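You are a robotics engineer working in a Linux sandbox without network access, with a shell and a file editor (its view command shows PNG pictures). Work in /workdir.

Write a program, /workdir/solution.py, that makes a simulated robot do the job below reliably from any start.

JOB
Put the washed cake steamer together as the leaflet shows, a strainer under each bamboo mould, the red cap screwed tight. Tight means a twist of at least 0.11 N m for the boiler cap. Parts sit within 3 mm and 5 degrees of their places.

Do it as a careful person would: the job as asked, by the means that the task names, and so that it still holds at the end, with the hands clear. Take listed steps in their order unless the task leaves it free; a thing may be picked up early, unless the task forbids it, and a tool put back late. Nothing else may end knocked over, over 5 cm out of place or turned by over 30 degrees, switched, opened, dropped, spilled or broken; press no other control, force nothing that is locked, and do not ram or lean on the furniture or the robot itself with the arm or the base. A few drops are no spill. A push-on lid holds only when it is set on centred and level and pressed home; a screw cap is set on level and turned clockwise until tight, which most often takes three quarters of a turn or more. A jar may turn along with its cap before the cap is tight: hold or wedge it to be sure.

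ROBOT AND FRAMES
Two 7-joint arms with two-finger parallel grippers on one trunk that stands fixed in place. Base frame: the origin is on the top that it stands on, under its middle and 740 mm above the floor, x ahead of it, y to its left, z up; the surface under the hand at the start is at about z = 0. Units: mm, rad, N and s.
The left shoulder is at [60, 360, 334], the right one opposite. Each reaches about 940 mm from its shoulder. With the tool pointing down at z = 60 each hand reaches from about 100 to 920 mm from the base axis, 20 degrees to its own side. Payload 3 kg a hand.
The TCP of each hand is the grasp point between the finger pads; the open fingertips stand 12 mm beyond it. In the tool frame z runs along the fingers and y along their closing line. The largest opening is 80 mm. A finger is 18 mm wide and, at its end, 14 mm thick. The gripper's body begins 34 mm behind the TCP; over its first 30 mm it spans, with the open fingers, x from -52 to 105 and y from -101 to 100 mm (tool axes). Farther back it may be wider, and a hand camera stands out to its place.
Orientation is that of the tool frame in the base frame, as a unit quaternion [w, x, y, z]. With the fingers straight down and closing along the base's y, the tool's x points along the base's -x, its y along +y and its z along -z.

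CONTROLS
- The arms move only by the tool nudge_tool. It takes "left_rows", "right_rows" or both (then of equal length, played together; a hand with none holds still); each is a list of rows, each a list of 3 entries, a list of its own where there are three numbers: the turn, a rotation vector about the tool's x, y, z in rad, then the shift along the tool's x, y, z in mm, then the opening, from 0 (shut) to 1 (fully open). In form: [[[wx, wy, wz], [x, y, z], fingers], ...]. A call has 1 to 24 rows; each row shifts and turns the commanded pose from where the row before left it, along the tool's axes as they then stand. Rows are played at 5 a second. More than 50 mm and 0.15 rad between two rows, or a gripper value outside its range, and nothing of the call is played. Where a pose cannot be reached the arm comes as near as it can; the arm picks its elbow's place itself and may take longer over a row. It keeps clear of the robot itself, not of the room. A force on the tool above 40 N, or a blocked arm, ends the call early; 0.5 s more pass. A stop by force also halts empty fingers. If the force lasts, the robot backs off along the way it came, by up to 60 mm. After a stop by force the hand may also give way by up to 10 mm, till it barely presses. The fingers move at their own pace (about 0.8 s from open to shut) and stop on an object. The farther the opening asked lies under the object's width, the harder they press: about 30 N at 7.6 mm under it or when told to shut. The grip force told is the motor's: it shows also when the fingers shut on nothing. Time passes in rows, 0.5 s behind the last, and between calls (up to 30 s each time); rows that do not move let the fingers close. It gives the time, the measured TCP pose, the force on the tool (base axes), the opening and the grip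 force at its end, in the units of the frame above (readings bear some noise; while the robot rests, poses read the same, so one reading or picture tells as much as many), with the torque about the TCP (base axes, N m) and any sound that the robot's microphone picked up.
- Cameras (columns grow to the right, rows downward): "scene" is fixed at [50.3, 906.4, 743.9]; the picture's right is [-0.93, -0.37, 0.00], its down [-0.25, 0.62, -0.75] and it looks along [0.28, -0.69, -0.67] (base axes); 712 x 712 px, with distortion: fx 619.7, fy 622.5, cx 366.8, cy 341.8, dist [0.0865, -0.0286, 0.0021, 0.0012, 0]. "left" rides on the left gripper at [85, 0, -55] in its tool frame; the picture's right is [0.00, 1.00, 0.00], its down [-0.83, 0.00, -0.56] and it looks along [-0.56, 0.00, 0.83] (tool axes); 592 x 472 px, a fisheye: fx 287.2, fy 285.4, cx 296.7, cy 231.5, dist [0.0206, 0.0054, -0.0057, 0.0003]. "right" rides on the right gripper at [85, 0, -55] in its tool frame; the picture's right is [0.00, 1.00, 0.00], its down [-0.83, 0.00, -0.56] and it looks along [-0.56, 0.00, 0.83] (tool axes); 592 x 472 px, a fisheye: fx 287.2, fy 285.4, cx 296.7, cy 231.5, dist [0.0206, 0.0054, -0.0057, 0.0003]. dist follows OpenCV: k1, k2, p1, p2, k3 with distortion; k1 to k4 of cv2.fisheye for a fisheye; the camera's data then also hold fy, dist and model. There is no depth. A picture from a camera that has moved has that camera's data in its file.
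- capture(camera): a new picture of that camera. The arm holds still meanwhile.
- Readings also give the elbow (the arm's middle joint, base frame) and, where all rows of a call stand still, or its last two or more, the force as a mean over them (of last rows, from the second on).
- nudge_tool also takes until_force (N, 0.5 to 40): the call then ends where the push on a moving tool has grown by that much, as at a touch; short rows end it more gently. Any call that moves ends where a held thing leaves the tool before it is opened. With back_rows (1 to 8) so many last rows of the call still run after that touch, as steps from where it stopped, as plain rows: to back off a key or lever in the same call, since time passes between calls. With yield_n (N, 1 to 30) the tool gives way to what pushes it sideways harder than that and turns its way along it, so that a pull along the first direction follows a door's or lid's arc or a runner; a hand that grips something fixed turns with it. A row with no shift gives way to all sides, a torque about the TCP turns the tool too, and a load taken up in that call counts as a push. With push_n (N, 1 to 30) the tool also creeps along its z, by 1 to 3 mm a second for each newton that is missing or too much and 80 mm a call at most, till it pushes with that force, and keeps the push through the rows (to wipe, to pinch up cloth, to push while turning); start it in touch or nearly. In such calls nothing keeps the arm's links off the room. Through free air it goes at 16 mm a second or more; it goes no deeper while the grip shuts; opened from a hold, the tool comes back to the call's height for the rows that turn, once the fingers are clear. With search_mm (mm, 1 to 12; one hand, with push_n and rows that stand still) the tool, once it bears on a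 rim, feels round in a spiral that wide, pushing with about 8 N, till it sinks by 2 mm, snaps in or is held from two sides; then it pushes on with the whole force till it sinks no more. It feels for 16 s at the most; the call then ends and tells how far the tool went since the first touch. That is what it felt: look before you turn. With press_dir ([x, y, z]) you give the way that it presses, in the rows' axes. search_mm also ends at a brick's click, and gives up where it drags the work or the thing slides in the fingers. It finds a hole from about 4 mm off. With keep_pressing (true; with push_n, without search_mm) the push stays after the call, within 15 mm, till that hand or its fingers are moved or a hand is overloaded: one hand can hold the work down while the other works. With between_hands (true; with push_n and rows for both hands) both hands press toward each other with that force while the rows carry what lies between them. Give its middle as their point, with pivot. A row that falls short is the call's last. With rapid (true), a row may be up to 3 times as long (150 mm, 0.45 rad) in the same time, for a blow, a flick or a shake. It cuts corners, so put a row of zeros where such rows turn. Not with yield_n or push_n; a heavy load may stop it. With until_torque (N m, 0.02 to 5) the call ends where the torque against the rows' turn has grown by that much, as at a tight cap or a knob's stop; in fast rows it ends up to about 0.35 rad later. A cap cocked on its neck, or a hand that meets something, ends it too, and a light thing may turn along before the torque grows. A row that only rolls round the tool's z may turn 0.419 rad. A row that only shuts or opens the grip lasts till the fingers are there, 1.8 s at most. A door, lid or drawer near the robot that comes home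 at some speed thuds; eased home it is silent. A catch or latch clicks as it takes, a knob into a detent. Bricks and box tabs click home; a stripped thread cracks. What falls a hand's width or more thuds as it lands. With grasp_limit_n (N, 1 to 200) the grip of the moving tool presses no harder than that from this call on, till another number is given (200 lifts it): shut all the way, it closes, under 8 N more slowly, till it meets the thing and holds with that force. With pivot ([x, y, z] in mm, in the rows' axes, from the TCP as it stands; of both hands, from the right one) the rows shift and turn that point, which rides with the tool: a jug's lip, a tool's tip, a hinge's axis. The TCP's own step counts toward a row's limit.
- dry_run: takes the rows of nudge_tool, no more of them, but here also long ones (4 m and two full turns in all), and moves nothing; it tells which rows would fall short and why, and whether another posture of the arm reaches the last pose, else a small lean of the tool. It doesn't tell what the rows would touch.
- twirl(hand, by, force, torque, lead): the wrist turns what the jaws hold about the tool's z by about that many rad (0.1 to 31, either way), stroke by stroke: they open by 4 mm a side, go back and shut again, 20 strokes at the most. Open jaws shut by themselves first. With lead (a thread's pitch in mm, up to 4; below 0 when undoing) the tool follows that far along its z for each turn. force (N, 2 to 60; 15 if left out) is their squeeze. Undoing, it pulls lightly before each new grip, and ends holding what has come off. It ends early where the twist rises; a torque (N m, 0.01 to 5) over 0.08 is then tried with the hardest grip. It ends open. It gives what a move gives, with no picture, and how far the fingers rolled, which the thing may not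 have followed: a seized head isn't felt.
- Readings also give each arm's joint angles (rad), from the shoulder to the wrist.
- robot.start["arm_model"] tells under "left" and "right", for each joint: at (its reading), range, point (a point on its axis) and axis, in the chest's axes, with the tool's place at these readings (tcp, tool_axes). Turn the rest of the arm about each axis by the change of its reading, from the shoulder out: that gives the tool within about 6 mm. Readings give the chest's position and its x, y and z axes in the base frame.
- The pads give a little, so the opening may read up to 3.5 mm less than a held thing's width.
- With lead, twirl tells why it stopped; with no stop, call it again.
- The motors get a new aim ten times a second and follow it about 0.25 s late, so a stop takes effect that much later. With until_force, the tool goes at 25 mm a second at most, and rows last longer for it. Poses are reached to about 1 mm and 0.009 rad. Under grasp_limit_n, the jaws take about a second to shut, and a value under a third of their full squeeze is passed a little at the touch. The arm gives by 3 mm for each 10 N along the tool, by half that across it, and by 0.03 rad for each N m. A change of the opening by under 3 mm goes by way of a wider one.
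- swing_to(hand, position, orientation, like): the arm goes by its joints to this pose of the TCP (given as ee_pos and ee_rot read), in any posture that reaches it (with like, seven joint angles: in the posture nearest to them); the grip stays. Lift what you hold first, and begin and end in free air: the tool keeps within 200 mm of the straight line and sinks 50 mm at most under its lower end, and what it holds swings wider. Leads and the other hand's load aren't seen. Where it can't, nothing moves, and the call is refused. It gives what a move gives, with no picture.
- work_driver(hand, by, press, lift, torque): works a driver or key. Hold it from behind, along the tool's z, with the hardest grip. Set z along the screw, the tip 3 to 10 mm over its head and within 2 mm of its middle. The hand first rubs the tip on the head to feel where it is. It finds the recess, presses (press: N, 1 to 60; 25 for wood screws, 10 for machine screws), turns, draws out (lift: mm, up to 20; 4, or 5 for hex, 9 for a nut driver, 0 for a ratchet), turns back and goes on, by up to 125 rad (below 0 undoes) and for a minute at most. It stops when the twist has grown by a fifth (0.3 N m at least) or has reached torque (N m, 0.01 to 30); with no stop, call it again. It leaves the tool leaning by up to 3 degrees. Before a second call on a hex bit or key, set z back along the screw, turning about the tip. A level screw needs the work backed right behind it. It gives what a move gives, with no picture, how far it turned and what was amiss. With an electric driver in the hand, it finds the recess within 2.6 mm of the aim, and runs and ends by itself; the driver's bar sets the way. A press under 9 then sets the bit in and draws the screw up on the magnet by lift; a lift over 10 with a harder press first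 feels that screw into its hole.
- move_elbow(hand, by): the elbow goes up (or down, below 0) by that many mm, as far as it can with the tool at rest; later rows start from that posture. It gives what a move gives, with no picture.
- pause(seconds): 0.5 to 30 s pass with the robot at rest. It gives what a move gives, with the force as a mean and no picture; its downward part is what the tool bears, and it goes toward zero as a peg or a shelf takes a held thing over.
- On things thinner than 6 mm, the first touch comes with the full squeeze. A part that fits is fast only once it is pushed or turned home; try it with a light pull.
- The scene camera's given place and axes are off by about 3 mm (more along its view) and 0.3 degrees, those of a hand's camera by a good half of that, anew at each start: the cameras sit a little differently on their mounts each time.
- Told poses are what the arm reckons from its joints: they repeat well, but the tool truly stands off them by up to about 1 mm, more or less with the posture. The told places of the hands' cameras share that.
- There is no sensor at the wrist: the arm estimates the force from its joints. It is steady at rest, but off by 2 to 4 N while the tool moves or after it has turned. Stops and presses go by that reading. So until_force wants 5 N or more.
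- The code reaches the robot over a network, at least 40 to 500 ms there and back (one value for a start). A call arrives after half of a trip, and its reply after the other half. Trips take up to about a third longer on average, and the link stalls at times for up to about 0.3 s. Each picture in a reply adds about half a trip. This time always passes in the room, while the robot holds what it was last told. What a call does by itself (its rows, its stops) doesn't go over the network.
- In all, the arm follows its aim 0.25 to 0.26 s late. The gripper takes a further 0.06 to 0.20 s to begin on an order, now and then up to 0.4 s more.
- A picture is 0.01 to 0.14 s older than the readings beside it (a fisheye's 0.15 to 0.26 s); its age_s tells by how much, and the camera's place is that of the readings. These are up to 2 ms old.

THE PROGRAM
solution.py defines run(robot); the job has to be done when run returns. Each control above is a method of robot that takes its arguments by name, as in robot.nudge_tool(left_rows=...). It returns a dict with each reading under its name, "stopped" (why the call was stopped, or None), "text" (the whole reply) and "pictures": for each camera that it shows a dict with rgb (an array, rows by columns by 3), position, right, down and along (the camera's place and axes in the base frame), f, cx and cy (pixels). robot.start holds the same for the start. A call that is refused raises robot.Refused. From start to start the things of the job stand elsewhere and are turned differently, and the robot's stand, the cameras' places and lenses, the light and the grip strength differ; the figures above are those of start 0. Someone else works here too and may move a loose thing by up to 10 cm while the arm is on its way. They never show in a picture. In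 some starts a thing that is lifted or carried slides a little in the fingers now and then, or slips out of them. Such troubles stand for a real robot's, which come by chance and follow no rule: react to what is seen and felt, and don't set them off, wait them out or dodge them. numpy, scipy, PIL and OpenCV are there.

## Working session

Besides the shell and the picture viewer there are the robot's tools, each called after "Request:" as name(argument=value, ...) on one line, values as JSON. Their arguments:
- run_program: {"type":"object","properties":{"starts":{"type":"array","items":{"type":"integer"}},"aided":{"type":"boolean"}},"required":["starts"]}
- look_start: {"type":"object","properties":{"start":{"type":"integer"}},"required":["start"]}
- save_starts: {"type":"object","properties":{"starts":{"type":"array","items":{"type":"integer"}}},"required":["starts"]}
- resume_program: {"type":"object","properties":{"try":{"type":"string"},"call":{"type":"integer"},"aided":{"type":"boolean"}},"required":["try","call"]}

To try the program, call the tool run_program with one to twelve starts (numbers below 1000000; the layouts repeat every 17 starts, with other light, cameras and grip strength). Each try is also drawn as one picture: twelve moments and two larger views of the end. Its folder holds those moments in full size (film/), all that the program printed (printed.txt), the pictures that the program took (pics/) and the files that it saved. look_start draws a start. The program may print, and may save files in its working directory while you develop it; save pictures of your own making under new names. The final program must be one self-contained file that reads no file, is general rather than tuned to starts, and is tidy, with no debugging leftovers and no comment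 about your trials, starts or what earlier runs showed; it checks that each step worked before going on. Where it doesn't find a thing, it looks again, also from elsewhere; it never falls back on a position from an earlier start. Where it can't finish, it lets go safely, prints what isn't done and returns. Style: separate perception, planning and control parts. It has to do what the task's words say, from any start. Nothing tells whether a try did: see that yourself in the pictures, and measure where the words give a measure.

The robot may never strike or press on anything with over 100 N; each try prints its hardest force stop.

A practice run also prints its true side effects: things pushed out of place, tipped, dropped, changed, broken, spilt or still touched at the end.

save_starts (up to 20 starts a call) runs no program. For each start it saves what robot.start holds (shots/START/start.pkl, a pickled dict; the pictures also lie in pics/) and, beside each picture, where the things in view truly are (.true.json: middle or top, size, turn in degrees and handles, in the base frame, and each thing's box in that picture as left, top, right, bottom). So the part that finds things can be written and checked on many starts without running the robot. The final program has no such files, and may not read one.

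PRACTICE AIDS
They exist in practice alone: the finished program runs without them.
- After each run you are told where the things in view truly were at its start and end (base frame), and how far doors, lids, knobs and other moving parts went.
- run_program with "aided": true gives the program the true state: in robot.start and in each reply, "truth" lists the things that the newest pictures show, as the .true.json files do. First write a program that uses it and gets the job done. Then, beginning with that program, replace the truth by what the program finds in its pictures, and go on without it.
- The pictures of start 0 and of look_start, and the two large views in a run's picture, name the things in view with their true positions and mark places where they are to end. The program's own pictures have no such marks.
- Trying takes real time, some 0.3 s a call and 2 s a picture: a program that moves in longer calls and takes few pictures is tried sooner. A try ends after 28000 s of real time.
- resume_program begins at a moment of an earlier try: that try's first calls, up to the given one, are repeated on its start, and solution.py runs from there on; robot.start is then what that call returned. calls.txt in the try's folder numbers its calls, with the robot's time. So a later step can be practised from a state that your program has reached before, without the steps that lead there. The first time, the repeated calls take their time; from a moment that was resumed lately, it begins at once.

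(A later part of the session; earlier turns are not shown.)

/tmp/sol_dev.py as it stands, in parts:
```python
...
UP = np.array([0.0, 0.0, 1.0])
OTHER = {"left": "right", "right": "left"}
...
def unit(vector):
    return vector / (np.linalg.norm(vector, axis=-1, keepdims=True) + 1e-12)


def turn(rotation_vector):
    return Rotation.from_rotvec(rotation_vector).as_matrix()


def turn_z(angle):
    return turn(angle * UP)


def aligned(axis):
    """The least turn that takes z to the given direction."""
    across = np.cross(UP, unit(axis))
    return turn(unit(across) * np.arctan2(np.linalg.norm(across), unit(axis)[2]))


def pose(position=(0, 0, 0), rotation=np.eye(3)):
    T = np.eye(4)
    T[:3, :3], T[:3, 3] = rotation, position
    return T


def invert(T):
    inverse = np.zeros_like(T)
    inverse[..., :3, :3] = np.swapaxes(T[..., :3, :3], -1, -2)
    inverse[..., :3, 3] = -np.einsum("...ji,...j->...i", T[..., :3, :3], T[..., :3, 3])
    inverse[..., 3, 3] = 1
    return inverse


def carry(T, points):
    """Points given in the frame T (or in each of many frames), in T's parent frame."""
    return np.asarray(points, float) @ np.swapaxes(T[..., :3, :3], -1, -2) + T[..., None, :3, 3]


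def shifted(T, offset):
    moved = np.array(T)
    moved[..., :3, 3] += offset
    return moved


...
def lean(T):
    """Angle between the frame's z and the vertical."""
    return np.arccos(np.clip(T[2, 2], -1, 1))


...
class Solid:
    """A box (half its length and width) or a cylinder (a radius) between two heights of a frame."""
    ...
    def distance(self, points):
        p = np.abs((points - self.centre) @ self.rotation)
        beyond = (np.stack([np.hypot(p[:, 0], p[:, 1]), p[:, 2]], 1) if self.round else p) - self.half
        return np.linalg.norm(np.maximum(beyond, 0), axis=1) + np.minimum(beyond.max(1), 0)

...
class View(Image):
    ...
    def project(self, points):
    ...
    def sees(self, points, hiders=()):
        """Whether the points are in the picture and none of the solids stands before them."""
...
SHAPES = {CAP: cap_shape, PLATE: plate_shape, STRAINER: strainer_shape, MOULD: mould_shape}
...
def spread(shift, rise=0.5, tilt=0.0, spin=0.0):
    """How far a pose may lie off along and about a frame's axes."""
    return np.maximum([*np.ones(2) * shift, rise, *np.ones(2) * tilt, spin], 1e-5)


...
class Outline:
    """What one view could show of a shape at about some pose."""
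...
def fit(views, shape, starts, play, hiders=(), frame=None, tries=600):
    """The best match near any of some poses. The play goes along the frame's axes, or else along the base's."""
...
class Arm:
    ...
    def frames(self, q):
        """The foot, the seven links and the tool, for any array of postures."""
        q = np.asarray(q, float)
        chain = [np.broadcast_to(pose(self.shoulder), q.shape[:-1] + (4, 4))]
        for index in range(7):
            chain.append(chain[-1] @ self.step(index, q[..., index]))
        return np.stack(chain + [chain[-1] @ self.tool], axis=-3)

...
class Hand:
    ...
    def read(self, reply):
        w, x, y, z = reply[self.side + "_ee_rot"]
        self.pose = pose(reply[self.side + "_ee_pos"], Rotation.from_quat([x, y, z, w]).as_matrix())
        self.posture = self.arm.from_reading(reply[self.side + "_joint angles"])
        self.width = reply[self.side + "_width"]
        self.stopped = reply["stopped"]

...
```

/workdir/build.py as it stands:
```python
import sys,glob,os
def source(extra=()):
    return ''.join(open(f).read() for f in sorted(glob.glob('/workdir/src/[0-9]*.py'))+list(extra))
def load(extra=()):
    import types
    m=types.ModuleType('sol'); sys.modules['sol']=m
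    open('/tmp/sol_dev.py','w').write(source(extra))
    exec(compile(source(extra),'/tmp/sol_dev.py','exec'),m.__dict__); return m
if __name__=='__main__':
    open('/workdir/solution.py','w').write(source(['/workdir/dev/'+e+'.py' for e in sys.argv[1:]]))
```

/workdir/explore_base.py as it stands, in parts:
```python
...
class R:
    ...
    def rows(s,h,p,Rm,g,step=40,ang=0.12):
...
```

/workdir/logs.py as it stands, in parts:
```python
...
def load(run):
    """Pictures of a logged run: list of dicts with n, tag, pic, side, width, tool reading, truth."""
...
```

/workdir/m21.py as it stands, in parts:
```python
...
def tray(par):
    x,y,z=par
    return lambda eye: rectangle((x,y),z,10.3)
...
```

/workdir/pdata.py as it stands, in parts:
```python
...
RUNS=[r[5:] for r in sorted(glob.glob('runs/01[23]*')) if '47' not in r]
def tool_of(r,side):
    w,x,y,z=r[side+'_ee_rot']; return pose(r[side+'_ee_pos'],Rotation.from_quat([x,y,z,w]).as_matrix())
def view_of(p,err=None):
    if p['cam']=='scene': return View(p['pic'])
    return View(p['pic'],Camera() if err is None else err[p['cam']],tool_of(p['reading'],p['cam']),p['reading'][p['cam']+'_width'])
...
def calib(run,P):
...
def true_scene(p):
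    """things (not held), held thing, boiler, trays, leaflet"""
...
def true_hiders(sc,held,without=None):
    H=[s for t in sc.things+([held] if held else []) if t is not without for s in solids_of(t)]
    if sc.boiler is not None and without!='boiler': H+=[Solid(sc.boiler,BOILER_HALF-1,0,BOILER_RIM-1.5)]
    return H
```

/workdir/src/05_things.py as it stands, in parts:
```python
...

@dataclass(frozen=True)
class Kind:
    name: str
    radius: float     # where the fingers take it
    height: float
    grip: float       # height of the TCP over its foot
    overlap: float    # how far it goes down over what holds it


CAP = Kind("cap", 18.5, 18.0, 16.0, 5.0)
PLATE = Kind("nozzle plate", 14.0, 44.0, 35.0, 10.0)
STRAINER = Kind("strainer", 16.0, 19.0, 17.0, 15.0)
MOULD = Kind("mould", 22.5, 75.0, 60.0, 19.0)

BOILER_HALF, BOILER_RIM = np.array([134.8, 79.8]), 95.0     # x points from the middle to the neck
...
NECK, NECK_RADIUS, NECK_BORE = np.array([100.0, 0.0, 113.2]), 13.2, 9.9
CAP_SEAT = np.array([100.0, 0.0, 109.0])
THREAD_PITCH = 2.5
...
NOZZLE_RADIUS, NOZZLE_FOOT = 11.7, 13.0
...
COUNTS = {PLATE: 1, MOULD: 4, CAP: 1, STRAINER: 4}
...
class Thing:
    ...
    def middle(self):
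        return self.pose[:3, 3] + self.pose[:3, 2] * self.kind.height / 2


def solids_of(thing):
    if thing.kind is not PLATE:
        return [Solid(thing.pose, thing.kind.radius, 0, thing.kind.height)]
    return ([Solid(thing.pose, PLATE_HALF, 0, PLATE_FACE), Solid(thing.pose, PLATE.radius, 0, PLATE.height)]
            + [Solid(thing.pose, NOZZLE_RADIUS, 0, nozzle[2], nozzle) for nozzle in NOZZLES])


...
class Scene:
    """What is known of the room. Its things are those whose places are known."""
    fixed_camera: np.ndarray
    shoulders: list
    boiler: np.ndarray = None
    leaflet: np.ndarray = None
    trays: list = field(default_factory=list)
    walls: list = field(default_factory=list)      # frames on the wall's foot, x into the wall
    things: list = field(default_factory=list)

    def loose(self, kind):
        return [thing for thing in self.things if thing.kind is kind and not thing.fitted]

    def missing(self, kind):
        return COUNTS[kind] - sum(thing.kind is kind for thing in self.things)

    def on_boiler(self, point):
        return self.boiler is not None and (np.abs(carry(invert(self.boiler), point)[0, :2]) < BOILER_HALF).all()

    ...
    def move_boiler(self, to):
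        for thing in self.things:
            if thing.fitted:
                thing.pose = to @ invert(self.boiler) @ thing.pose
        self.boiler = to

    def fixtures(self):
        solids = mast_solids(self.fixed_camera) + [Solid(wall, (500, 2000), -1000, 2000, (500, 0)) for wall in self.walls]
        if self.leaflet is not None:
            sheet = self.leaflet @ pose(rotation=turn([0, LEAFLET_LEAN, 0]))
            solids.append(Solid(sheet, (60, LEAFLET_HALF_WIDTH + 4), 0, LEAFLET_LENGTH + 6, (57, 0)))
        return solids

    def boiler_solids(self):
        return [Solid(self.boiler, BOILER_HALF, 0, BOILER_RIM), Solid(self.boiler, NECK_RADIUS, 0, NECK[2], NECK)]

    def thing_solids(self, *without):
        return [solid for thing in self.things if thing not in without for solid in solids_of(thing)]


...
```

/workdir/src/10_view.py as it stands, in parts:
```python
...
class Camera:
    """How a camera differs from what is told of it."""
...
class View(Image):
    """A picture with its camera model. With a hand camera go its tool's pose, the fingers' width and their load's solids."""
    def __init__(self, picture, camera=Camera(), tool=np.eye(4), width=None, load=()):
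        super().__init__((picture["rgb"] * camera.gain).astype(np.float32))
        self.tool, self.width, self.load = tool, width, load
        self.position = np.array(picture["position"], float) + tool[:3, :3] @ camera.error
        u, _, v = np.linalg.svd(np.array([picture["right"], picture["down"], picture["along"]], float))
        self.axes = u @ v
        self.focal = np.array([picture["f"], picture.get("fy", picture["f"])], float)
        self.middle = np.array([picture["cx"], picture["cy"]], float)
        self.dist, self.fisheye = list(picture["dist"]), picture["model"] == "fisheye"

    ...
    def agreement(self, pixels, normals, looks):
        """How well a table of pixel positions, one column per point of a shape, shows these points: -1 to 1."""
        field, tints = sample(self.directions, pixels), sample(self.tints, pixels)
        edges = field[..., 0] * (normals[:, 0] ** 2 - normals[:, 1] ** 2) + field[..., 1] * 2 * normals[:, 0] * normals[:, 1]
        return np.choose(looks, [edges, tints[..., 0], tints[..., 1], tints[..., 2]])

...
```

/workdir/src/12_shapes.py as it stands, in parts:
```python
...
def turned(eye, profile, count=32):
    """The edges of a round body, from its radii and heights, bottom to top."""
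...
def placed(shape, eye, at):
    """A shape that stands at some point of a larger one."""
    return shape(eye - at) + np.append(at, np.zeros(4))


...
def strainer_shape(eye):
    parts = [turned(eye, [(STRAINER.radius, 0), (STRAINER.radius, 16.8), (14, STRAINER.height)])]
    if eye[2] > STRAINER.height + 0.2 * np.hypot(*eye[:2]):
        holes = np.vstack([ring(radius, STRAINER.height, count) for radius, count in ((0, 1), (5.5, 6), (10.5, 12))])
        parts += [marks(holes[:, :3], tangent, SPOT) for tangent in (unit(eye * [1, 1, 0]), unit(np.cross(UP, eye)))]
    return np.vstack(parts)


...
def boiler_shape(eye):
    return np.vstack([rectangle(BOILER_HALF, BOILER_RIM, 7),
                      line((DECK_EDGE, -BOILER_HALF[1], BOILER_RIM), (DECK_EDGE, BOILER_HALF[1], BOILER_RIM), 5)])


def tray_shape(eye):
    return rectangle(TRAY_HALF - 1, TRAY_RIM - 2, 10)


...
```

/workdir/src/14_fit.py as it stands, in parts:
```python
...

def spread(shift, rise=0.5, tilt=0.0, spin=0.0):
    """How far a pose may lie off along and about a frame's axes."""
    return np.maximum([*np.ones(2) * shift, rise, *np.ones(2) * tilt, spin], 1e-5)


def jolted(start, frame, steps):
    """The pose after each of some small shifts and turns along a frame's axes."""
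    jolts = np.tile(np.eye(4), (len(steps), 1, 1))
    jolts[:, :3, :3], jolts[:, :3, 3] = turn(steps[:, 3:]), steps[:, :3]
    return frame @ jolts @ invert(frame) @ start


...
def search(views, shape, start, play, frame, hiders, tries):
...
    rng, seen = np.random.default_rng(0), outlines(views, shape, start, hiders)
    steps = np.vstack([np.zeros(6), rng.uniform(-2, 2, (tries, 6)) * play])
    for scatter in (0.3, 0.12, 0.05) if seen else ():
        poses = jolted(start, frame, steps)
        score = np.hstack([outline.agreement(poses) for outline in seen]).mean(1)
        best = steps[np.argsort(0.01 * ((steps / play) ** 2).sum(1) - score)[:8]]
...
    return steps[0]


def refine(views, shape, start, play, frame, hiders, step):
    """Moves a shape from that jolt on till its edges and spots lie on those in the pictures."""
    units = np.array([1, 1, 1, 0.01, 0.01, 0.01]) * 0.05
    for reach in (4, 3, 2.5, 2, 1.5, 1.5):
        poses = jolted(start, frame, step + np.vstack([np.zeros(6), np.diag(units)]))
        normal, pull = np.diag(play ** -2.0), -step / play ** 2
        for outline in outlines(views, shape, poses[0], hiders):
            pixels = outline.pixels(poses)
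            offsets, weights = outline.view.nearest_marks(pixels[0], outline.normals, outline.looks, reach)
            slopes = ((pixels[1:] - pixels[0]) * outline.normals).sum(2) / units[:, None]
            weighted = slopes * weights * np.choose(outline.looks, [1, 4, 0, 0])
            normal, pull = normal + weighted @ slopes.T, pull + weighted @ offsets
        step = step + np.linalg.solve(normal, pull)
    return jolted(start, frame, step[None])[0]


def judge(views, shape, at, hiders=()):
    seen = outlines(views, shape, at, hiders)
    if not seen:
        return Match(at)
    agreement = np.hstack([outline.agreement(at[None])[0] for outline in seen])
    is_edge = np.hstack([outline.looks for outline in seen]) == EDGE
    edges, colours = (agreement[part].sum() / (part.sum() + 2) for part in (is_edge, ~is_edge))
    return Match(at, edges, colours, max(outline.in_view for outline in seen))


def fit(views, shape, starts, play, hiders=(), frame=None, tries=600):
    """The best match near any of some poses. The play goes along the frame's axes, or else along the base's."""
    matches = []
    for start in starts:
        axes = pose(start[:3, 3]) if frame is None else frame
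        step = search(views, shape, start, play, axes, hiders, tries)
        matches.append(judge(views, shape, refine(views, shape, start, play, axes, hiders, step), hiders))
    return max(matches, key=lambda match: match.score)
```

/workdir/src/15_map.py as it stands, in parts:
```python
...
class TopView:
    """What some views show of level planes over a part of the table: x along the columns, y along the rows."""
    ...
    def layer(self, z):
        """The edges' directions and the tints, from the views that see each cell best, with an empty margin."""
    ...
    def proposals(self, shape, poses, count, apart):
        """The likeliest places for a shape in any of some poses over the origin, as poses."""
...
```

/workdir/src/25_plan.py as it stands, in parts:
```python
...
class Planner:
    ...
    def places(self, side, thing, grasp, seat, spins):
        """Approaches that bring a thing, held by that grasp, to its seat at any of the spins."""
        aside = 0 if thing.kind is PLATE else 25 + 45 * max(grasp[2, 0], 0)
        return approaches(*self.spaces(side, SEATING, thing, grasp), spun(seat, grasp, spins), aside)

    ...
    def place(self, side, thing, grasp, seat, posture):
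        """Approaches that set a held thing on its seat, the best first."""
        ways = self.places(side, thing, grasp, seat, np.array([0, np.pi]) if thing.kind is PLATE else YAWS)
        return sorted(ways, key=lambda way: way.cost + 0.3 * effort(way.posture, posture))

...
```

```bash
cd /workdir && export OMP_NUM_THREADS=1 OPENBLAS_NUM_THREADS=1 && cat > m25.py <<'E'
from pdata import *
rng=np.random.default_rng(0); ALL=[]
for r in RUNS[int(sys.argv[1])::2]:
    st,P=logs.load(r); err=calib(r,P); rows={'left':[],'right':[]}
    for p in P[1:]:
        if p['cam']=='scene' or rng.random()<0.4: continue
        sc,held=true_scene(p); v=view_of(p); 
        for t in sc.things:
            if t.t['tilt']>0 or t.kind is PLATE or t.kind is CAP: continue
            d=np.linalg.norm(t.middle-v.position)
            if d>450 or not v.sees(t.middle[None])[0]: continue
            H=true_hiders(sc,held,t)
            if Outline(v,SHAPES[t.kind],t.pose,H).in_view<0.9: continue
            m=fit([v],SHAPES[t.kind],[t.pose],spread(2,0.5,0,0.01),H,tries=200)
            if m.edges<0.55: continue
            a,b=carry(t.pose,[0,0,t.kind.height*0.8])[0],carry(m.pose,[0,0,t.kind.height*0.8])[0]
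            e=v.project(b)-v.project(a); J=[]
            for k in range(3): J.append((v.project(a-0.01*v.tool[:3,k])-v.project(a))/0.01)
            for k in range(3): J.append((v.project(v.position+turn(-1e-4*v.axes[k])@(a-v.position))-v.project(a))/np.degrees(1e-4))
            w=1/np.hypot(0.3,0.6*287/d); rows[p['cam']].append((np.array(J).T*w,e*w))
    for side,R in rows.items():
        if len(R)<15: continue
        A=np.vstack([a for a,_ in R]); b=np.hstack([e for _,e in R]); x=np.linalg.lstsq(A,b,rcond=None)[0]
        print(r,side,len(R),'fit',x,'pads',err[side].error,'rms %.2f'%(A@x-b).std()); ALL.append(np.append(x,err[side].error))
pickle.dump(ALL,open(f'/tmp/all{sys.argv[1]}.pkl','wb'))
E
python3 m25.py 0 > /tmp/o1 2>&1 & python3 m25.py 1 > /tmp/o2 2>&1; wait; cat /tmp/o1 /tmp/o2; python3 -c "
import pickle,numpy as np
np.set_printoptions(precision=2,suppress=True)
A=np.array(pickle.load(open('/tmp/all0.pkl','rb'))+pickle.load(open('/tmp/all1.pkl','rb')))
print(A.mean(0),A.std(0)); print((A[:,:3]-A[:,6:]).mean(0),(A[:,:3]-A[:,6:]).std(0))"
```

```text
012_start22 left 45 fit [ 1.83  1.49 -3.33  0.06 -0.01  0.04] pads [ 2.61 -0.17 -2.59] rms 1.50
012_start22 right 37 fit [ 2.69 -0.79 -2.55 -0.04  0.07  0.  ] pads [ 3.45 -0.03 -3.06] rms 0.97
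012_start33 left 38 fit [-0.24  1.74  0.68 -0.2  -0.19 -0.05] pads [-0.71  0.9  -0.74] rms 1.15
012_start33 right 68 fit [-1.47  0.8   1.93  0.03 -0.12  0.08] pads [-1.05  0.56  2.75] rms 0.77
013_start35 left 47 fit [-1.5  -1.78  2.84 -0.16  0.14 -0.24] pads [-2.3   0.26  2.55] rms 1.26
013_start35 right 61 fit [-1.18  1.62 -0.56  0.07 -0.07 -0.05] pads [-0.18  0.59 -0.63] rms 0.73
013_start37 left 15 fit [ 0.18  0.28  2.68 -0.09  0.18  0.09] pads [0.23 1.46 3.47] rms 0.56
013_start37 right 23 fit [ 0.41  0.06  1.45 -0.2  -0.2  -0.11] pads [-0.11 -2.04  0.7 ] rms 0.89
013_start41 left 31 fit [ 2.05 -0.44 -0.1  -0.17 -0.01 -0.16] pads [ 0.9  -1.04 -1.05] rms 0.86
013_start41 right 16 fit [ 0.06  0.91 -2.59  0.02 -0.11 -0.01] pads [ 1.2  -0.64 -1.88] rms 0.84
013_start44 left 22 fit [-1.36  1.1   0.46 -0.37  0.01  0.18] pads [-1.96 -0.26  0.35] rms 1.15
013_start46 left 30 fit [-3.04  0.31  3.36  0.06  0.   -0.25] pads [-1.98 -0.67  3.49] rms 1.65
013_start46 right 59 fit [ 1.78  1.01 -1.63 -0.02 -0.01 -0.02] pads [ 1.58  0.81 -1.45] rms 0.98
012_start26 left 65 fit [-0.63 -0.02 -1.69  0.06  0.07 -0.07] pads [-0.27  0.21 -1.5 ] rms 1.01
012_start26 right 32 fit [-0.97  3.61  0.15 -0.07 -0.33  0.02] pads [-1.11  1.3   0.72] rms 1.04
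013_start34 left 58 fit [-1.73  0.02 -0.83 -0.03  0.1  -0.15] pads [-0.82 -0.32 -0.57] rms 1.25
013_start34 right 18 fit [ 1.17  0.37  2.37 -0.15  0.26 -0.07] pads [0.11 1.15 1.47] rms 0.85
013_start36 left 31 fit [-0.65 -1.15 -0.26 -0.12  0.11 -0.12] pads [-0.79 -1.03 -1.58] rms 1.00
013_start36 right 57 fit [ 0.88  0.56 -1.59 -0.01  0.09  0.  ] pads [ 1.64  0.68 -1.43] rms 1.08
013_start40 left 59 fit [-1.13  0.38 -0.95  0.04 -0.09 -0.14] pads [-1.63 -0.33 -1.36] rms 1.39
013_start40 right 33 fit [ 1.37  0.24 -2.45 -0.12  0.18  0.04] pads [ 2.36  0.55 -3.32] rms 1.37
013_start42 left 33 fit [-0.62  1.75  0.92  0.02 -0.13  0.35] pads [-0.21  1.61  0.97] rms 1.13
013_start42 right 50 fit [ 0.62 -1.46  1.38  0.08 -0.02  0.15] pads [-0.14 -2.66  0.8 ] rms 0.98
013_start45 left 36 fit [-0.7  -0.22 -0.5  -0.13  0.14 -0.03] pads [-0.36 -0.28 -0.56] rms 1.00
013_start45 right 45 fit [ 0.41 -0.16  1.07 -0.27  0.02  0.23] pads [-0.19 -0.36  0.51] rms 0.94
013_start48 left 49 fit [-0.62  0.91  2.09  0.05  0.14 -0.26] pads [-0.17  2.11  1.37] rms 1.48
013_start48 right 34 fit [-0.66 -0.65 -0.02  0.03  0.18 -0.02] pads [-0.03 -0.87  0.92] rms 1.03
[-0.11  0.39  0.09 -0.06  0.02 -0.02  0.    0.06 -0.06] [1.32 1.11 1.8  0.12 0.13 0.14 1.39 1.06 1.83]
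[-0.12  0.33  0.15] [0.7  1.01 0.66]
```

```bash
cd /workdir && export OMP_NUM_THREADS=1 OPENBLAS_NUM_THREADS=1 && cp -r src /workdir/probes/src_v1 && python3 - <<'E'
v=open('src/10_view.py').read()
v=v.replace('self.middle = np.array([picture["cx"], picture["cy"]], float)','self.middle = np.array([picture["cx"], picture["cy"]]) - 0.5')
open('src/10_view.py','w').write(v)
s=open('src/12_shapes.py').read()
s=s.replace("    if eye[2] > STRAINER.height + 0.2 * np.hypot(*eye[:2]):\n","    if (eye[2] - STRAINER.height) / (eye @ eye) > 1 / 330 or 0.2 < (eye[2] - STRAINER.height) / np.linalg.norm(eye) and eye @ eye < 120 ** 2:\n")
s=s.replace("def tray_shape(","def open_boiler_shape(eye):\n    return np.vstack([boiler_shape(eye), placed(neck_shape, eye, NECK * [1, 1, 0])])\n\n\ndef tray_shape(")
open('src/12_shapes.py','w').write(s)
f=open('src/14_fit.py').read()
a=f.index('@dataclass\nclass Match'); b=f.index('def spread(')
f=f[:a]+'''@dataclass
class Match:
    pose: np.ndarray
    edges: float = 0.0      # how well the pictures show its edges, 0 to 1
    colours: float = 0.0    # and its spots and colours, if it has any
    in_view: float = 0.0    # the share of it that the best view could show

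    @property
    def score(self):
        return (0.6 * self.edges + 0.4 * self.colours) * min(1.0, 0.6 + self.in_view)


'''+f[b:]
f=f.replace('''    """The jolt of a pose, up to twice the play, at which the pictures agree best with a shape."""''','''    """The jolt of a pose, up to twice the play, at which the pictures agree best with a shape; and its misfit."""''')
a=f.index("    for scatter in (0.3"); b=f.index("def refine(")
f=f[:a]+'''    if not seen:
        return steps[0], 0.0
    for scatter in (0.3, 0.12, 0.05):
        poses = jolted(start, frame, steps)
        misfit = 0.005 * ((steps / play) ** 2).sum(1) - np.hstack([outline.agreement(poses) for outline in seen]).mean(1)
        best = steps[np.argsort(misfit)[:8]]
        steps = np.vstack([best, np.repeat(best, 25, 0) + rng.normal(0, scatter, (200, 6)) * play])
    return steps[0], misfit.min()


'''+f[b:]
f=f.replace('''    edges, colours = (agreement[part].sum() / (part.sum() + 2) for part in (is_edge, ~is_edge))
    return Match(at, edges, colours, max''','''    edges, colours = (agreement[part].sum() / (part.sum() + 1) for part in (is_edge, ~is_edge))
    return Match(at, edges, colours if (~is_edge).sum() > 5 else edges, max''')
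a=f.index("    matches = []\n")
f=f[:a]+'''    frames = [pose(start[:3, 3]) if frame is None else frame for start in starts]
    steps = [search(views, shape, start, play, axes, hiders, tries) for start, axes in zip(starts, frames)]
    best = np.argsort([misfit for _, misfit in steps])[:3]
    poses = [refine(views, shape, starts[k], play, frames[k], hiders, steps[k][0]) for k in best]
    return max((judge(views, shape, at, hiders) for at in poses), key=lambda match: match.score, default=Match(pose()))
'''
open('src/14_fit.py','w').write(f)
t=open('src/05_things.py').read()
t=t.replace('MOULD = Kind("mould", 22.5, 75.0, 60.0, 19.0)','MOULD = Kind("mould", 22.5, 75.0, 55.0, 19.0)').replace("np.array([100.0, 0.0, 109.0])","np.array([100.0, 0.0, 108.5])")
open('src/05_things.py','w').write(t)
E
cat > src/16_sight.py <<'E'


# ======================================================================================
# Perception: keeping the scene up to date
# ======================================================================================

TABLE = np.array([(-90.0, -860.0), (880.0, 720.0)])     # the corners of what is surveyed
FOUND, STILL_THERE = 0.52, 0.4      # the scores of a thing that is new, and of one where it is expected


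@dataclass
class Shot:
    """A hand camera's picture, with the state of the hand."""
    side: str
    picture: dict
    tool: np.ndarray
    width: float
    load: list


def spins(degrees, at=np.eye(4)):
    return [pose(rotation=turn_z(angle)) @ at for angle in np.radians(degrees)]


def stances(kind, fallen):
    """Poses in which a thing can rest on the origin."""
    if kind is PLATE:
        return [spins(range(0, 180, 4))]
    if not fallen:
        return [[pose()]]
    lying = spins(range(0, 180 if kind is MOULD else 360, 10), pose([-kind.height / 2, 0, kind.radius], turn([0, np.pi / 2, 0])))
    return [[pose()], lying] + [[pose(kind.height * UP, turn([0, np.pi, 0]))]] * (kind is not MOULD)


def nearest_views(views, point, count=2):
    return sorted((view for view in views if view.sees(point[None])[0]),
                  key=lambda view: np.linalg.norm(view.position - point))[:count]


def fit_thing(views, kind, starts, play, hiders=(), frame=None):
    """Fits a thing. A round one keeps the spin of the first start, whichever way its holes are turned."""
    turns = spins(range(0, 60, 10) if kind is STRAINER else [0])
    play = np.append(play[:5], max(play[5], 0.05)) if kind is STRAINER else play
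    match = fit(views, SHAPES[kind], [start @ spin for start in starts for spin in turns], play, hiders, frame)
    if kind is not PLATE:
        match.pose = pose(match.pose[:3, 3], starts[0][:3, :3] @ aligned(match.pose[:3, 2] @ starts[0][:3, :3]))
    return match


class Sight:
    def __init__(self, scene):
        self.scene = scene
        self.cameras = {side: Camera() for side in OTHER}

    def view(self, shot):
        return View(shot.picture, self.cameras[shot.side], shot.tool, shot.width, shot.load)

    def calibrate(self, side, shots):
        """Learns a hand camera's true place from the wide open fingers, and its colour cast from all that is pale."""
        views = [View(shot.picture) for shot in shots]
        for view, shot in zip(views, shots):
            view.position, view.axes = carry(invert(shot.tool), view.position)[0], view.axes @ shot.tool[:3, :3]
        pads = fit(views, pads_shape, [pose()], spread(1.6, 1.6), tries=2000)
        logs = np.vstack([view.logs[::4, ::4].reshape(-1, 3) for view in views])
        casts = logs - logs.mean(1, keepdims=True)
        pale = (np.linalg.norm(casts, axis=1) < 0.25) & (logs.mean(1) > 4.6) & (logs.max(1) < 5.5)
        self.cameras[side] = Camera(-pads.pose[:3, 3] * (pads.score > FOUND), np.exp(-np.median(casts[pale], 0)))

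    def hiders(self, *without):
        """The solids that may stand before what is looked at."""
        scene = self.scene
        feet = [Solid(pose(shoulder * [1, 1, 0]), 68, 0, shoulder[2]) for shoulder in scene.shoulders]
        boiler = [] if scene.boiler is None else [Solid(scene.boiler, BOILER_HALF - 4, 0, BOILER_RIM - 4)]
        return feet + boiler + scene.fixtures() + scene.thing_solids(*without)

    # ---- the furniture

    def survey(self, views, overview):
        """Finds the walls, the boiler, the leaflet and the trays. Tells whether it has."""
        scene, top = self.scene, TopView(views, *TABLE)
        walls = [top.wall(np.array(direction)) for direction in ((0, -1), (1, 0))]
        scene.walls = [guess if wall is None else wall for wall, guess in zip(walls, scene.walls)]
        scene.boiler = scene.leaflet = None
        boiler = fit(views, open_boiler_shape, top.proposals(boiler_shape, spins(range(0, 360, 4)), 3, 10), spread(2, spin=0.02))
        if boiler.score < FOUND:
            return False
        scene.boiler = pose(boiler.pose[:3, 3] * [1, 1, 0], boiler.pose[:3, :3])
        ahead = TopView(views, (boiler.pose[0, 3] + 160, TABLE[0, 1]), TABLE[1])
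        starts = [shifted(start, (0, aside, 0)) for aside in (0, -150, 150)
                  for start in ahead.proposals(leaflet_shape, spins(range(-21, 22, 3)), 6, 30)]
        leaflet = fit([*views, overview], leaflet_shape, starts, spread((4, 40), spin=0.02), self.hiders(), tries=2000)
        if leaflet.score < 0.62:
            return False
        scene.leaflet = leaflet.pose
        trays = [fit(views, tray_shape, [start], spread(2, spin=0.02), self.hiders())
                 for start in top.proposals(tray_shape, spins(range(-90, 90, 3)), 4, 100)]
        trays = [tray for tray in trays if not scene.on_boiler(tray.pose[:3, 3]) and tray.score > FOUND]
        scene.trays = [pose(tray.pose[:3, 3] * [1, 1, 0], tray.pose[:3, :3]) for tray in trays[:2]]
        return len(trays) >= 2

    def locate_boiler(self, views):
        """Measures the boiler near its last place, or else wherever it is now. Tells whether it has."""
        scene = self.scene
        hiders = scene.thing_solids()
        match = fit(views, boiler_shape, [scene.boiler], spread(2.5, 0.7, spin=0.015), hiders, tries=2000)
        if match.score < FOUND:
            top = TopView(views, scene.boiler[:2, 3] - 300, scene.boiler[:2, 3] + 300)
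            starts = top.proposals(boiler_shape, spins(range(-40, 41, 4), pose(rotation=scene.boiler[:3, :3])), 3, 10)
            match = fit(views, boiler_shape, starts, spread(2, spin=0.02))
        if match.score > FOUND:
            scene.move_boiler(pose(match.pose[:3, 3] * [1, 1, 0], match.pose[:3, :3]))
        return match.score > FOUND

    # ---- the loose things

    def take_stock(self, views, low, high):
        """Enters what stands between two corners and is not yet known. One too many of a kind has been moved."""
        scene, top = self.scene, TopView(views, low, high)
        for kind in COUNTS:
            if not scene.missing(kind) and not scene.loose(kind):
                continue
            matches = [match for poses in stances(kind, scene.missing(kind) and scene.disturbed)
                       for match in self.strangers(views, top, kind, poses)]
            for match in sorted(matches, key=lambda match: -match.score):
                thing = Thing(kind, match.pose)
                if self.is_vacant(thing) and (scene.missing(kind) or self.forget_absent(views, thing)):
                    scene.things.append(thing)

    def strangers(self, views, top, kind, poses):
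        """Good matches for a kind of thing, in one of some stances, at vacant places."""
        scene, hiders = self.scene, self.hiders()
        for level in (2, BOILER_RIM + 2)[:1 + scene.disturbed]:
            for start in top.proposals(SHAPES[kind], [shifted(at, level * UP) for at in poses], 2 if kind is PLATE else 30, 12):
                ground = scene.ground(start[:3, 3])
                thing = Thing(kind, shifted(start, (ground - level) * UP))
                if abs(ground - level) < 10 and self.is_vacant(thing):
                    play = spread(2, 1, 0.015 + 0.05 * (lean(start) > 1), 0.05)
                    match = fit_thing(nearest_views(views, thing.middle), kind, [thing.pose], play, hiders)
                    if match.score > FOUND and match.in_view > 0.55:
                        yield match

    def is_vacant(self, thing):
        """Whether nothing that is known stands in a thing's place."""
        solids = self.hiders() + self.scene.boiler_solids()
        return min(solid.distance(thing.middle[None])[0] for solid in solids) > min(thing.kind.radius - 3, thing.kind.height / 2 - 4)

    def forget_absent(self, views, newcomer):
        """Forgets the nearest loose thing like a newcomer that the views do not show at its place. Tells whether there was one."""
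        for thing in sorted(self.scene.loose(newcomer.kind), key=lambda thing: np.linalg.norm(thing.middle - newcomer.middle)):
            if np.linalg.norm(thing.middle - newcomer.middle) < 220 and not self.locate(nearest_views(views, thing.middle), thing):
                self.scene.things.remove(thing)
                return True
        return False

    def locate(self, views, thing, play=None):
        """Measures a thing near its last place. Tells whether it is still there."""
        if play is None:
            tilt = 0.02 if thing.kind is PLATE or lean(thing.pose) > 0.05 else 0.004
            play = spread(2.2, 0.8, tilt, 0.03 * (thing.kind is PLATE or lean(thing.pose) > 1))
        match = fit_thing(views, thing.kind, [thing.pose], play, self.hiders(thing))
        if match.score > STILL_THERE:
            thing.pose = match.pose
        return match.score > STILL_THERE

    def in_hand(self, view, kind, grasp):
        """The tool's pose in the frame of the thing that it holds, which may have slid down in the fingers."""
        at = view.tool @ invert(grasp)
        across = view.tool[:3, 1]
        ahead = unit(np.cross(across, at[:3, 2]))
        frame = pose(view.tool[:3, 3], np.column_stack([ahead, across, np.cross(ahead, across)]))
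        view.load, spin = [], 0.03 * (kind is PLATE)
        kept = fit_thing([view], kind, [at], spread((1, 0.5), 0.8, (0.008, 0.012), spin), frame=frame)
        slides = [shifted(at, -way * UP) for way in np.arange(2, min(kind.height, 32), 6)]
        slid = fit_thing([view], kind, slides, spread((2.5, 0.5), 2, (0.015, 0.07), 4 * spin), frame=frame)
        match = slid if slid.score > kept.score + 0.04 else kept
        at = match.pose if match.score > STILL_THERE else at
        view.load = solids_of(Thing(kind, at))
        return invert(at) @ view.tool

    def locate_seat(self, views, kind, guess, support):
        """The seat for a kind of thing, measured on the neck, nozzle or strainer that it goes over; None if that is not there."""
        hiders = self.scene.thing_solids(support)
        if kind is MOULD:
            match, rise = fit_thing(views, STRAINER, [guess], spread(2.5, 0.7, 0.01), hiders), 0
        else:
            shape, rise = (neck_shape, CAP_SEAT[2]) if kind is CAP else (nozzle_shape, NOZZLE_FOOT)
            match = fit(views, shape, [shifted(guess, -rise * UP)], spread(3, 0.7), hiders, tries=2000)
        return pose(match.pose[:3, 3] + rise * UP, guess[:3, :3]) if match.score > STILL_THERE else None
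E
cat >> src/15_map.py <<'E'

    def wall(self, direction):
        """The frame of the green wall that bounds the table in a direction along x or y; None if none is seen."""
        green = self.layer(0)[-1, self.MARGIN:-self.MARGIN, self.MARGIN:-self.MARGIN]
        distances = self.grid @ direction
        profile = np.percentile(green, 75, axis=abs(direction[1]))
        distances = distances[0] if direction[0] else distances[:, 0]
        inside = distances[(ndimage.minimum_filter(profile, 15) > 0.5) & (distances > 400)]
        if not len(inside):
            return None
        return pose(np.append(direction * (inside.min() - 7 * self.CELL), 0), turn_z(np.arctan2(direction[1], direction[0])))
E
sed -i 's/    things: list = field(default_factory=list)/    things: list = field(default_factory=list)\n    disturbed: bool = False                        # whether something may have fallen over/' src/05_things.py
cat > m24.py <<'E'
from pdata import *
for r in RUNS[int(sys.argv[1])::2]:
    st,P=logs.load(r)
    Q=[p for p in P if 'survey' in p['tag'] or (p['n']==0 and p['cam']!='scene')]; t0=time.time(); T={}
    for p in Q+P[:1]:
        sc,_=true_scene(p)
        for n,L in [('boiler',[sc.boiler]),('leaflet',[sc.leaflet]),('tray',sc.trays)]+[(k.name,[t.pose for t in sc.things if t.kind is k]) for k in SHAPES]:
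            for at in L:
                if at is not None and not any(np.abs(at-u).max()<3 for u in T.setdefault(n,[])): T[n].append(at)
    sc=Scene(np.array(st['pictures']['scene']['position']),sc.shoulders); si=Sight(sc); sc.walls=[pose([0,-500,0],turn_z(-np.pi/2)),pose([700,0,0])]
    shots=[Shot(p['cam'],p['pic'],tool_of(p['reading'],p['cam']),80,[]) for p in Q]
    for side in OTHER: si.calibrate(side,[s for s in shots if s.side==side])
    V=[si.view(s) for s in shots]
    ok=si.survey(V,View(P[0]['pic']))
    e=lambda n,at: 'none' if at is None else '%.1f'%min(np.linalg.norm((u-at)[:3,3]) for u in T[n])
    print(r,ok,'walls',sc.walls[0][1,3]-T['boiler'][0][1,3],sc.walls[1][0,3],'boiler',e('boiler',sc.boiler),'leaflet',e('leaflet',sc.leaflet),'trays',[e('tray',t) for t in sc.trays],'%.0fs'%(time.time()-t0))
    if sc.leaflet is None: continue
    si.take_stock(V,TABLE[0],(640,720))
    print('    ',[(t.kind.name[:3],e(t.kind.name,t.pose)) for t in sc.things],'%.0fs'%(time.time()-t0))
E
python3 m24.py 0 > /tmp/o1 2>&1 & python3 m24.py 1 > /tmp/o2 2>&1; wait; cat /tmp/o1 /tmp/o2 | tr -d "'"
```

```text
012_start22 True walls -559.0 798.0 boiler 1.2 leaflet 1.5 trays [2.2, 3.8] 23s
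     [(noz, 2.6), (mou, 1.1), (mou, 0.6), (mou, 0.5), (mou, 1.3), (cap, 1.3), (str, 2.1), (str, 1.4), (str, 0.9), (str, 2.0)] 41s
012_start33 True walls -559.0 798.0 boiler 1.4 leaflet 1.0 trays [1.9, 0.4] 24s
     [(noz, 1.8), (mou, 1.4), (mou, 1.9), (mou, 0.8), (mou, 1.1), (cap, 2.3), (str, 2.4), (str, 1.0), (str, 2.2), (str, 1.5)] 44s
013_start35 True walls -561.0 700.0 boiler 1.3 leaflet 2.0 trays [0.9, 0.8] 27s
     [(noz, 1.1), (mou, 0.8), (mou, 0.7), (mou, 1.8), (mou, 1.4), (cap, 1.2), (str, 1.8), (str, 1.9), (str, 2.3), (str, 0.9)] 46s
013_start37 True walls -561.0 796.0 boiler 0.5 leaflet 1.4 trays [1.1, 0.9] 21s
     [(noz, 1.1), (mou, 1.0), (mou, 0.8), (mou, 1.4), (mou, 1.0), (cap, 1.4), (str, 0.6), (str, 0.3), (str, 0.6), (str, 1.8)] 37s
013_start41 True walls -561.0 700.0 boiler 0.8 leaflet 1.3 trays [1.2, 1.3] 22s
     [(noz, 0.7), (mou, 1.2), (mou, 1.1), (mou, 1.0), (mou, 1.0), (cap, 1.5), (str, 1.1), (str, 0.8), (str, 0.8), (str, 1.6)] 38s
013_start44 True walls -561.0 794.0 boiler 0.8 leaflet 1.0 trays [1.6, 1.4] 23s
     [(noz, 4.9), (mou, 0.9), (mou, 1.5), (mou, 0.8), (mou, 1.8), (cap, 0.7), (str, 3.2), (str, 3.7), (str, 1.8), (str, 2.5)] 41s
013_start46 True walls -559.0 800.0 boiler 0.2 leaflet 1.2 trays [0.3, 0.8] 23s
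     [(noz, 0.7), (mou, 0.3), (mou, 1.2), (mou, 0.6), (mou, 1.6), (cap, 1.0), (str, 0.5), (str, 0.9), (str, 1.2), (str, 0.2)] 43s
012_start26 True walls -559.0 798.0 boiler 0.7 leaflet 1.1 trays [1.4, 1.0] 24s
     [(noz, 0.8), (mou, 0.9), (mou, 1.2), (mou, 1.1), (mou, 0.5), (cap, 0.6), (str, 0.6), (str, 1.4), (str, 0.9), (str, 1.0)] 41s
013_start34 True walls -561.0 798.0 boiler 0.2 leaflet 1.5 trays [0.4, 2.0] 23s
     [(noz, 1.2), (mou, 1.7), (mou, 1.9), (mou, 1.1), (mou, 1.2), (cap, 1.1), (str, 0.9), (str, 0.7), (str, 1.4), (str, 1.1)] 39s
013_start36 True walls -561.0 700.0 boiler 0.3 leaflet 1.7 trays [1.0, 0.9] 28s
     [(noz, 0.3), (mou, 0.9), (mou, 0.8), (mou, 1.0), (mou, 1.7), (cap, 0.7), (str, 0.5), (str, 0.7), (str, 1.2), (str, 0.9)] 46s
013_start40 True walls -561.0 796.0 boiler 0.5 leaflet 1.1 trays [1.5, 1.0] 23s
     [(noz, 1.7), (mou, 0.8), (mou, 0.9), (mou, 1.5), (mou, 1.8), (cap, 1.6), (str, 1.1), (str, 1.4), (str, 2.0), (str, 1.6)] 39s
013_start42 True walls -559.0 802.0 boiler 0.9 leaflet 2.1 trays [2.6, 2.8] 23s
     [(noz, 2.4), (mou, 1.2), (mou, 1.9), (mou, 2.2), (mou, 1.6), (cap, 2.1), (str, 1.4), (str, 2.2), (str, 0.9), (str, 2.8)] 40s
013_start45 True walls -561.0 796.0 boiler 1.0 leaflet 0.4 trays [0.4, 1.5] 24s
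     [(noz, 1.5), (mou, 1.8), (mou, 0.9), (mou, 1.4), (mou, 0.8), (cap, 1.6), (str, 1.4), (str, 1.6), (str, 1.6), (str, 1.3)] 41s
013_start48 True walls -561.0 796.0 boiler 0.7 leaflet 1.3 trays [1.1, 7.0] 22s
     [(noz, 1.0), (mou, 1.5), (mou, 2.2), (mou, 2.3), (mou, 1.6), (cap, 1.6), (str, 0.9), (str, 1.3), (str, 0.9), (str, 2.1)] 41s
```

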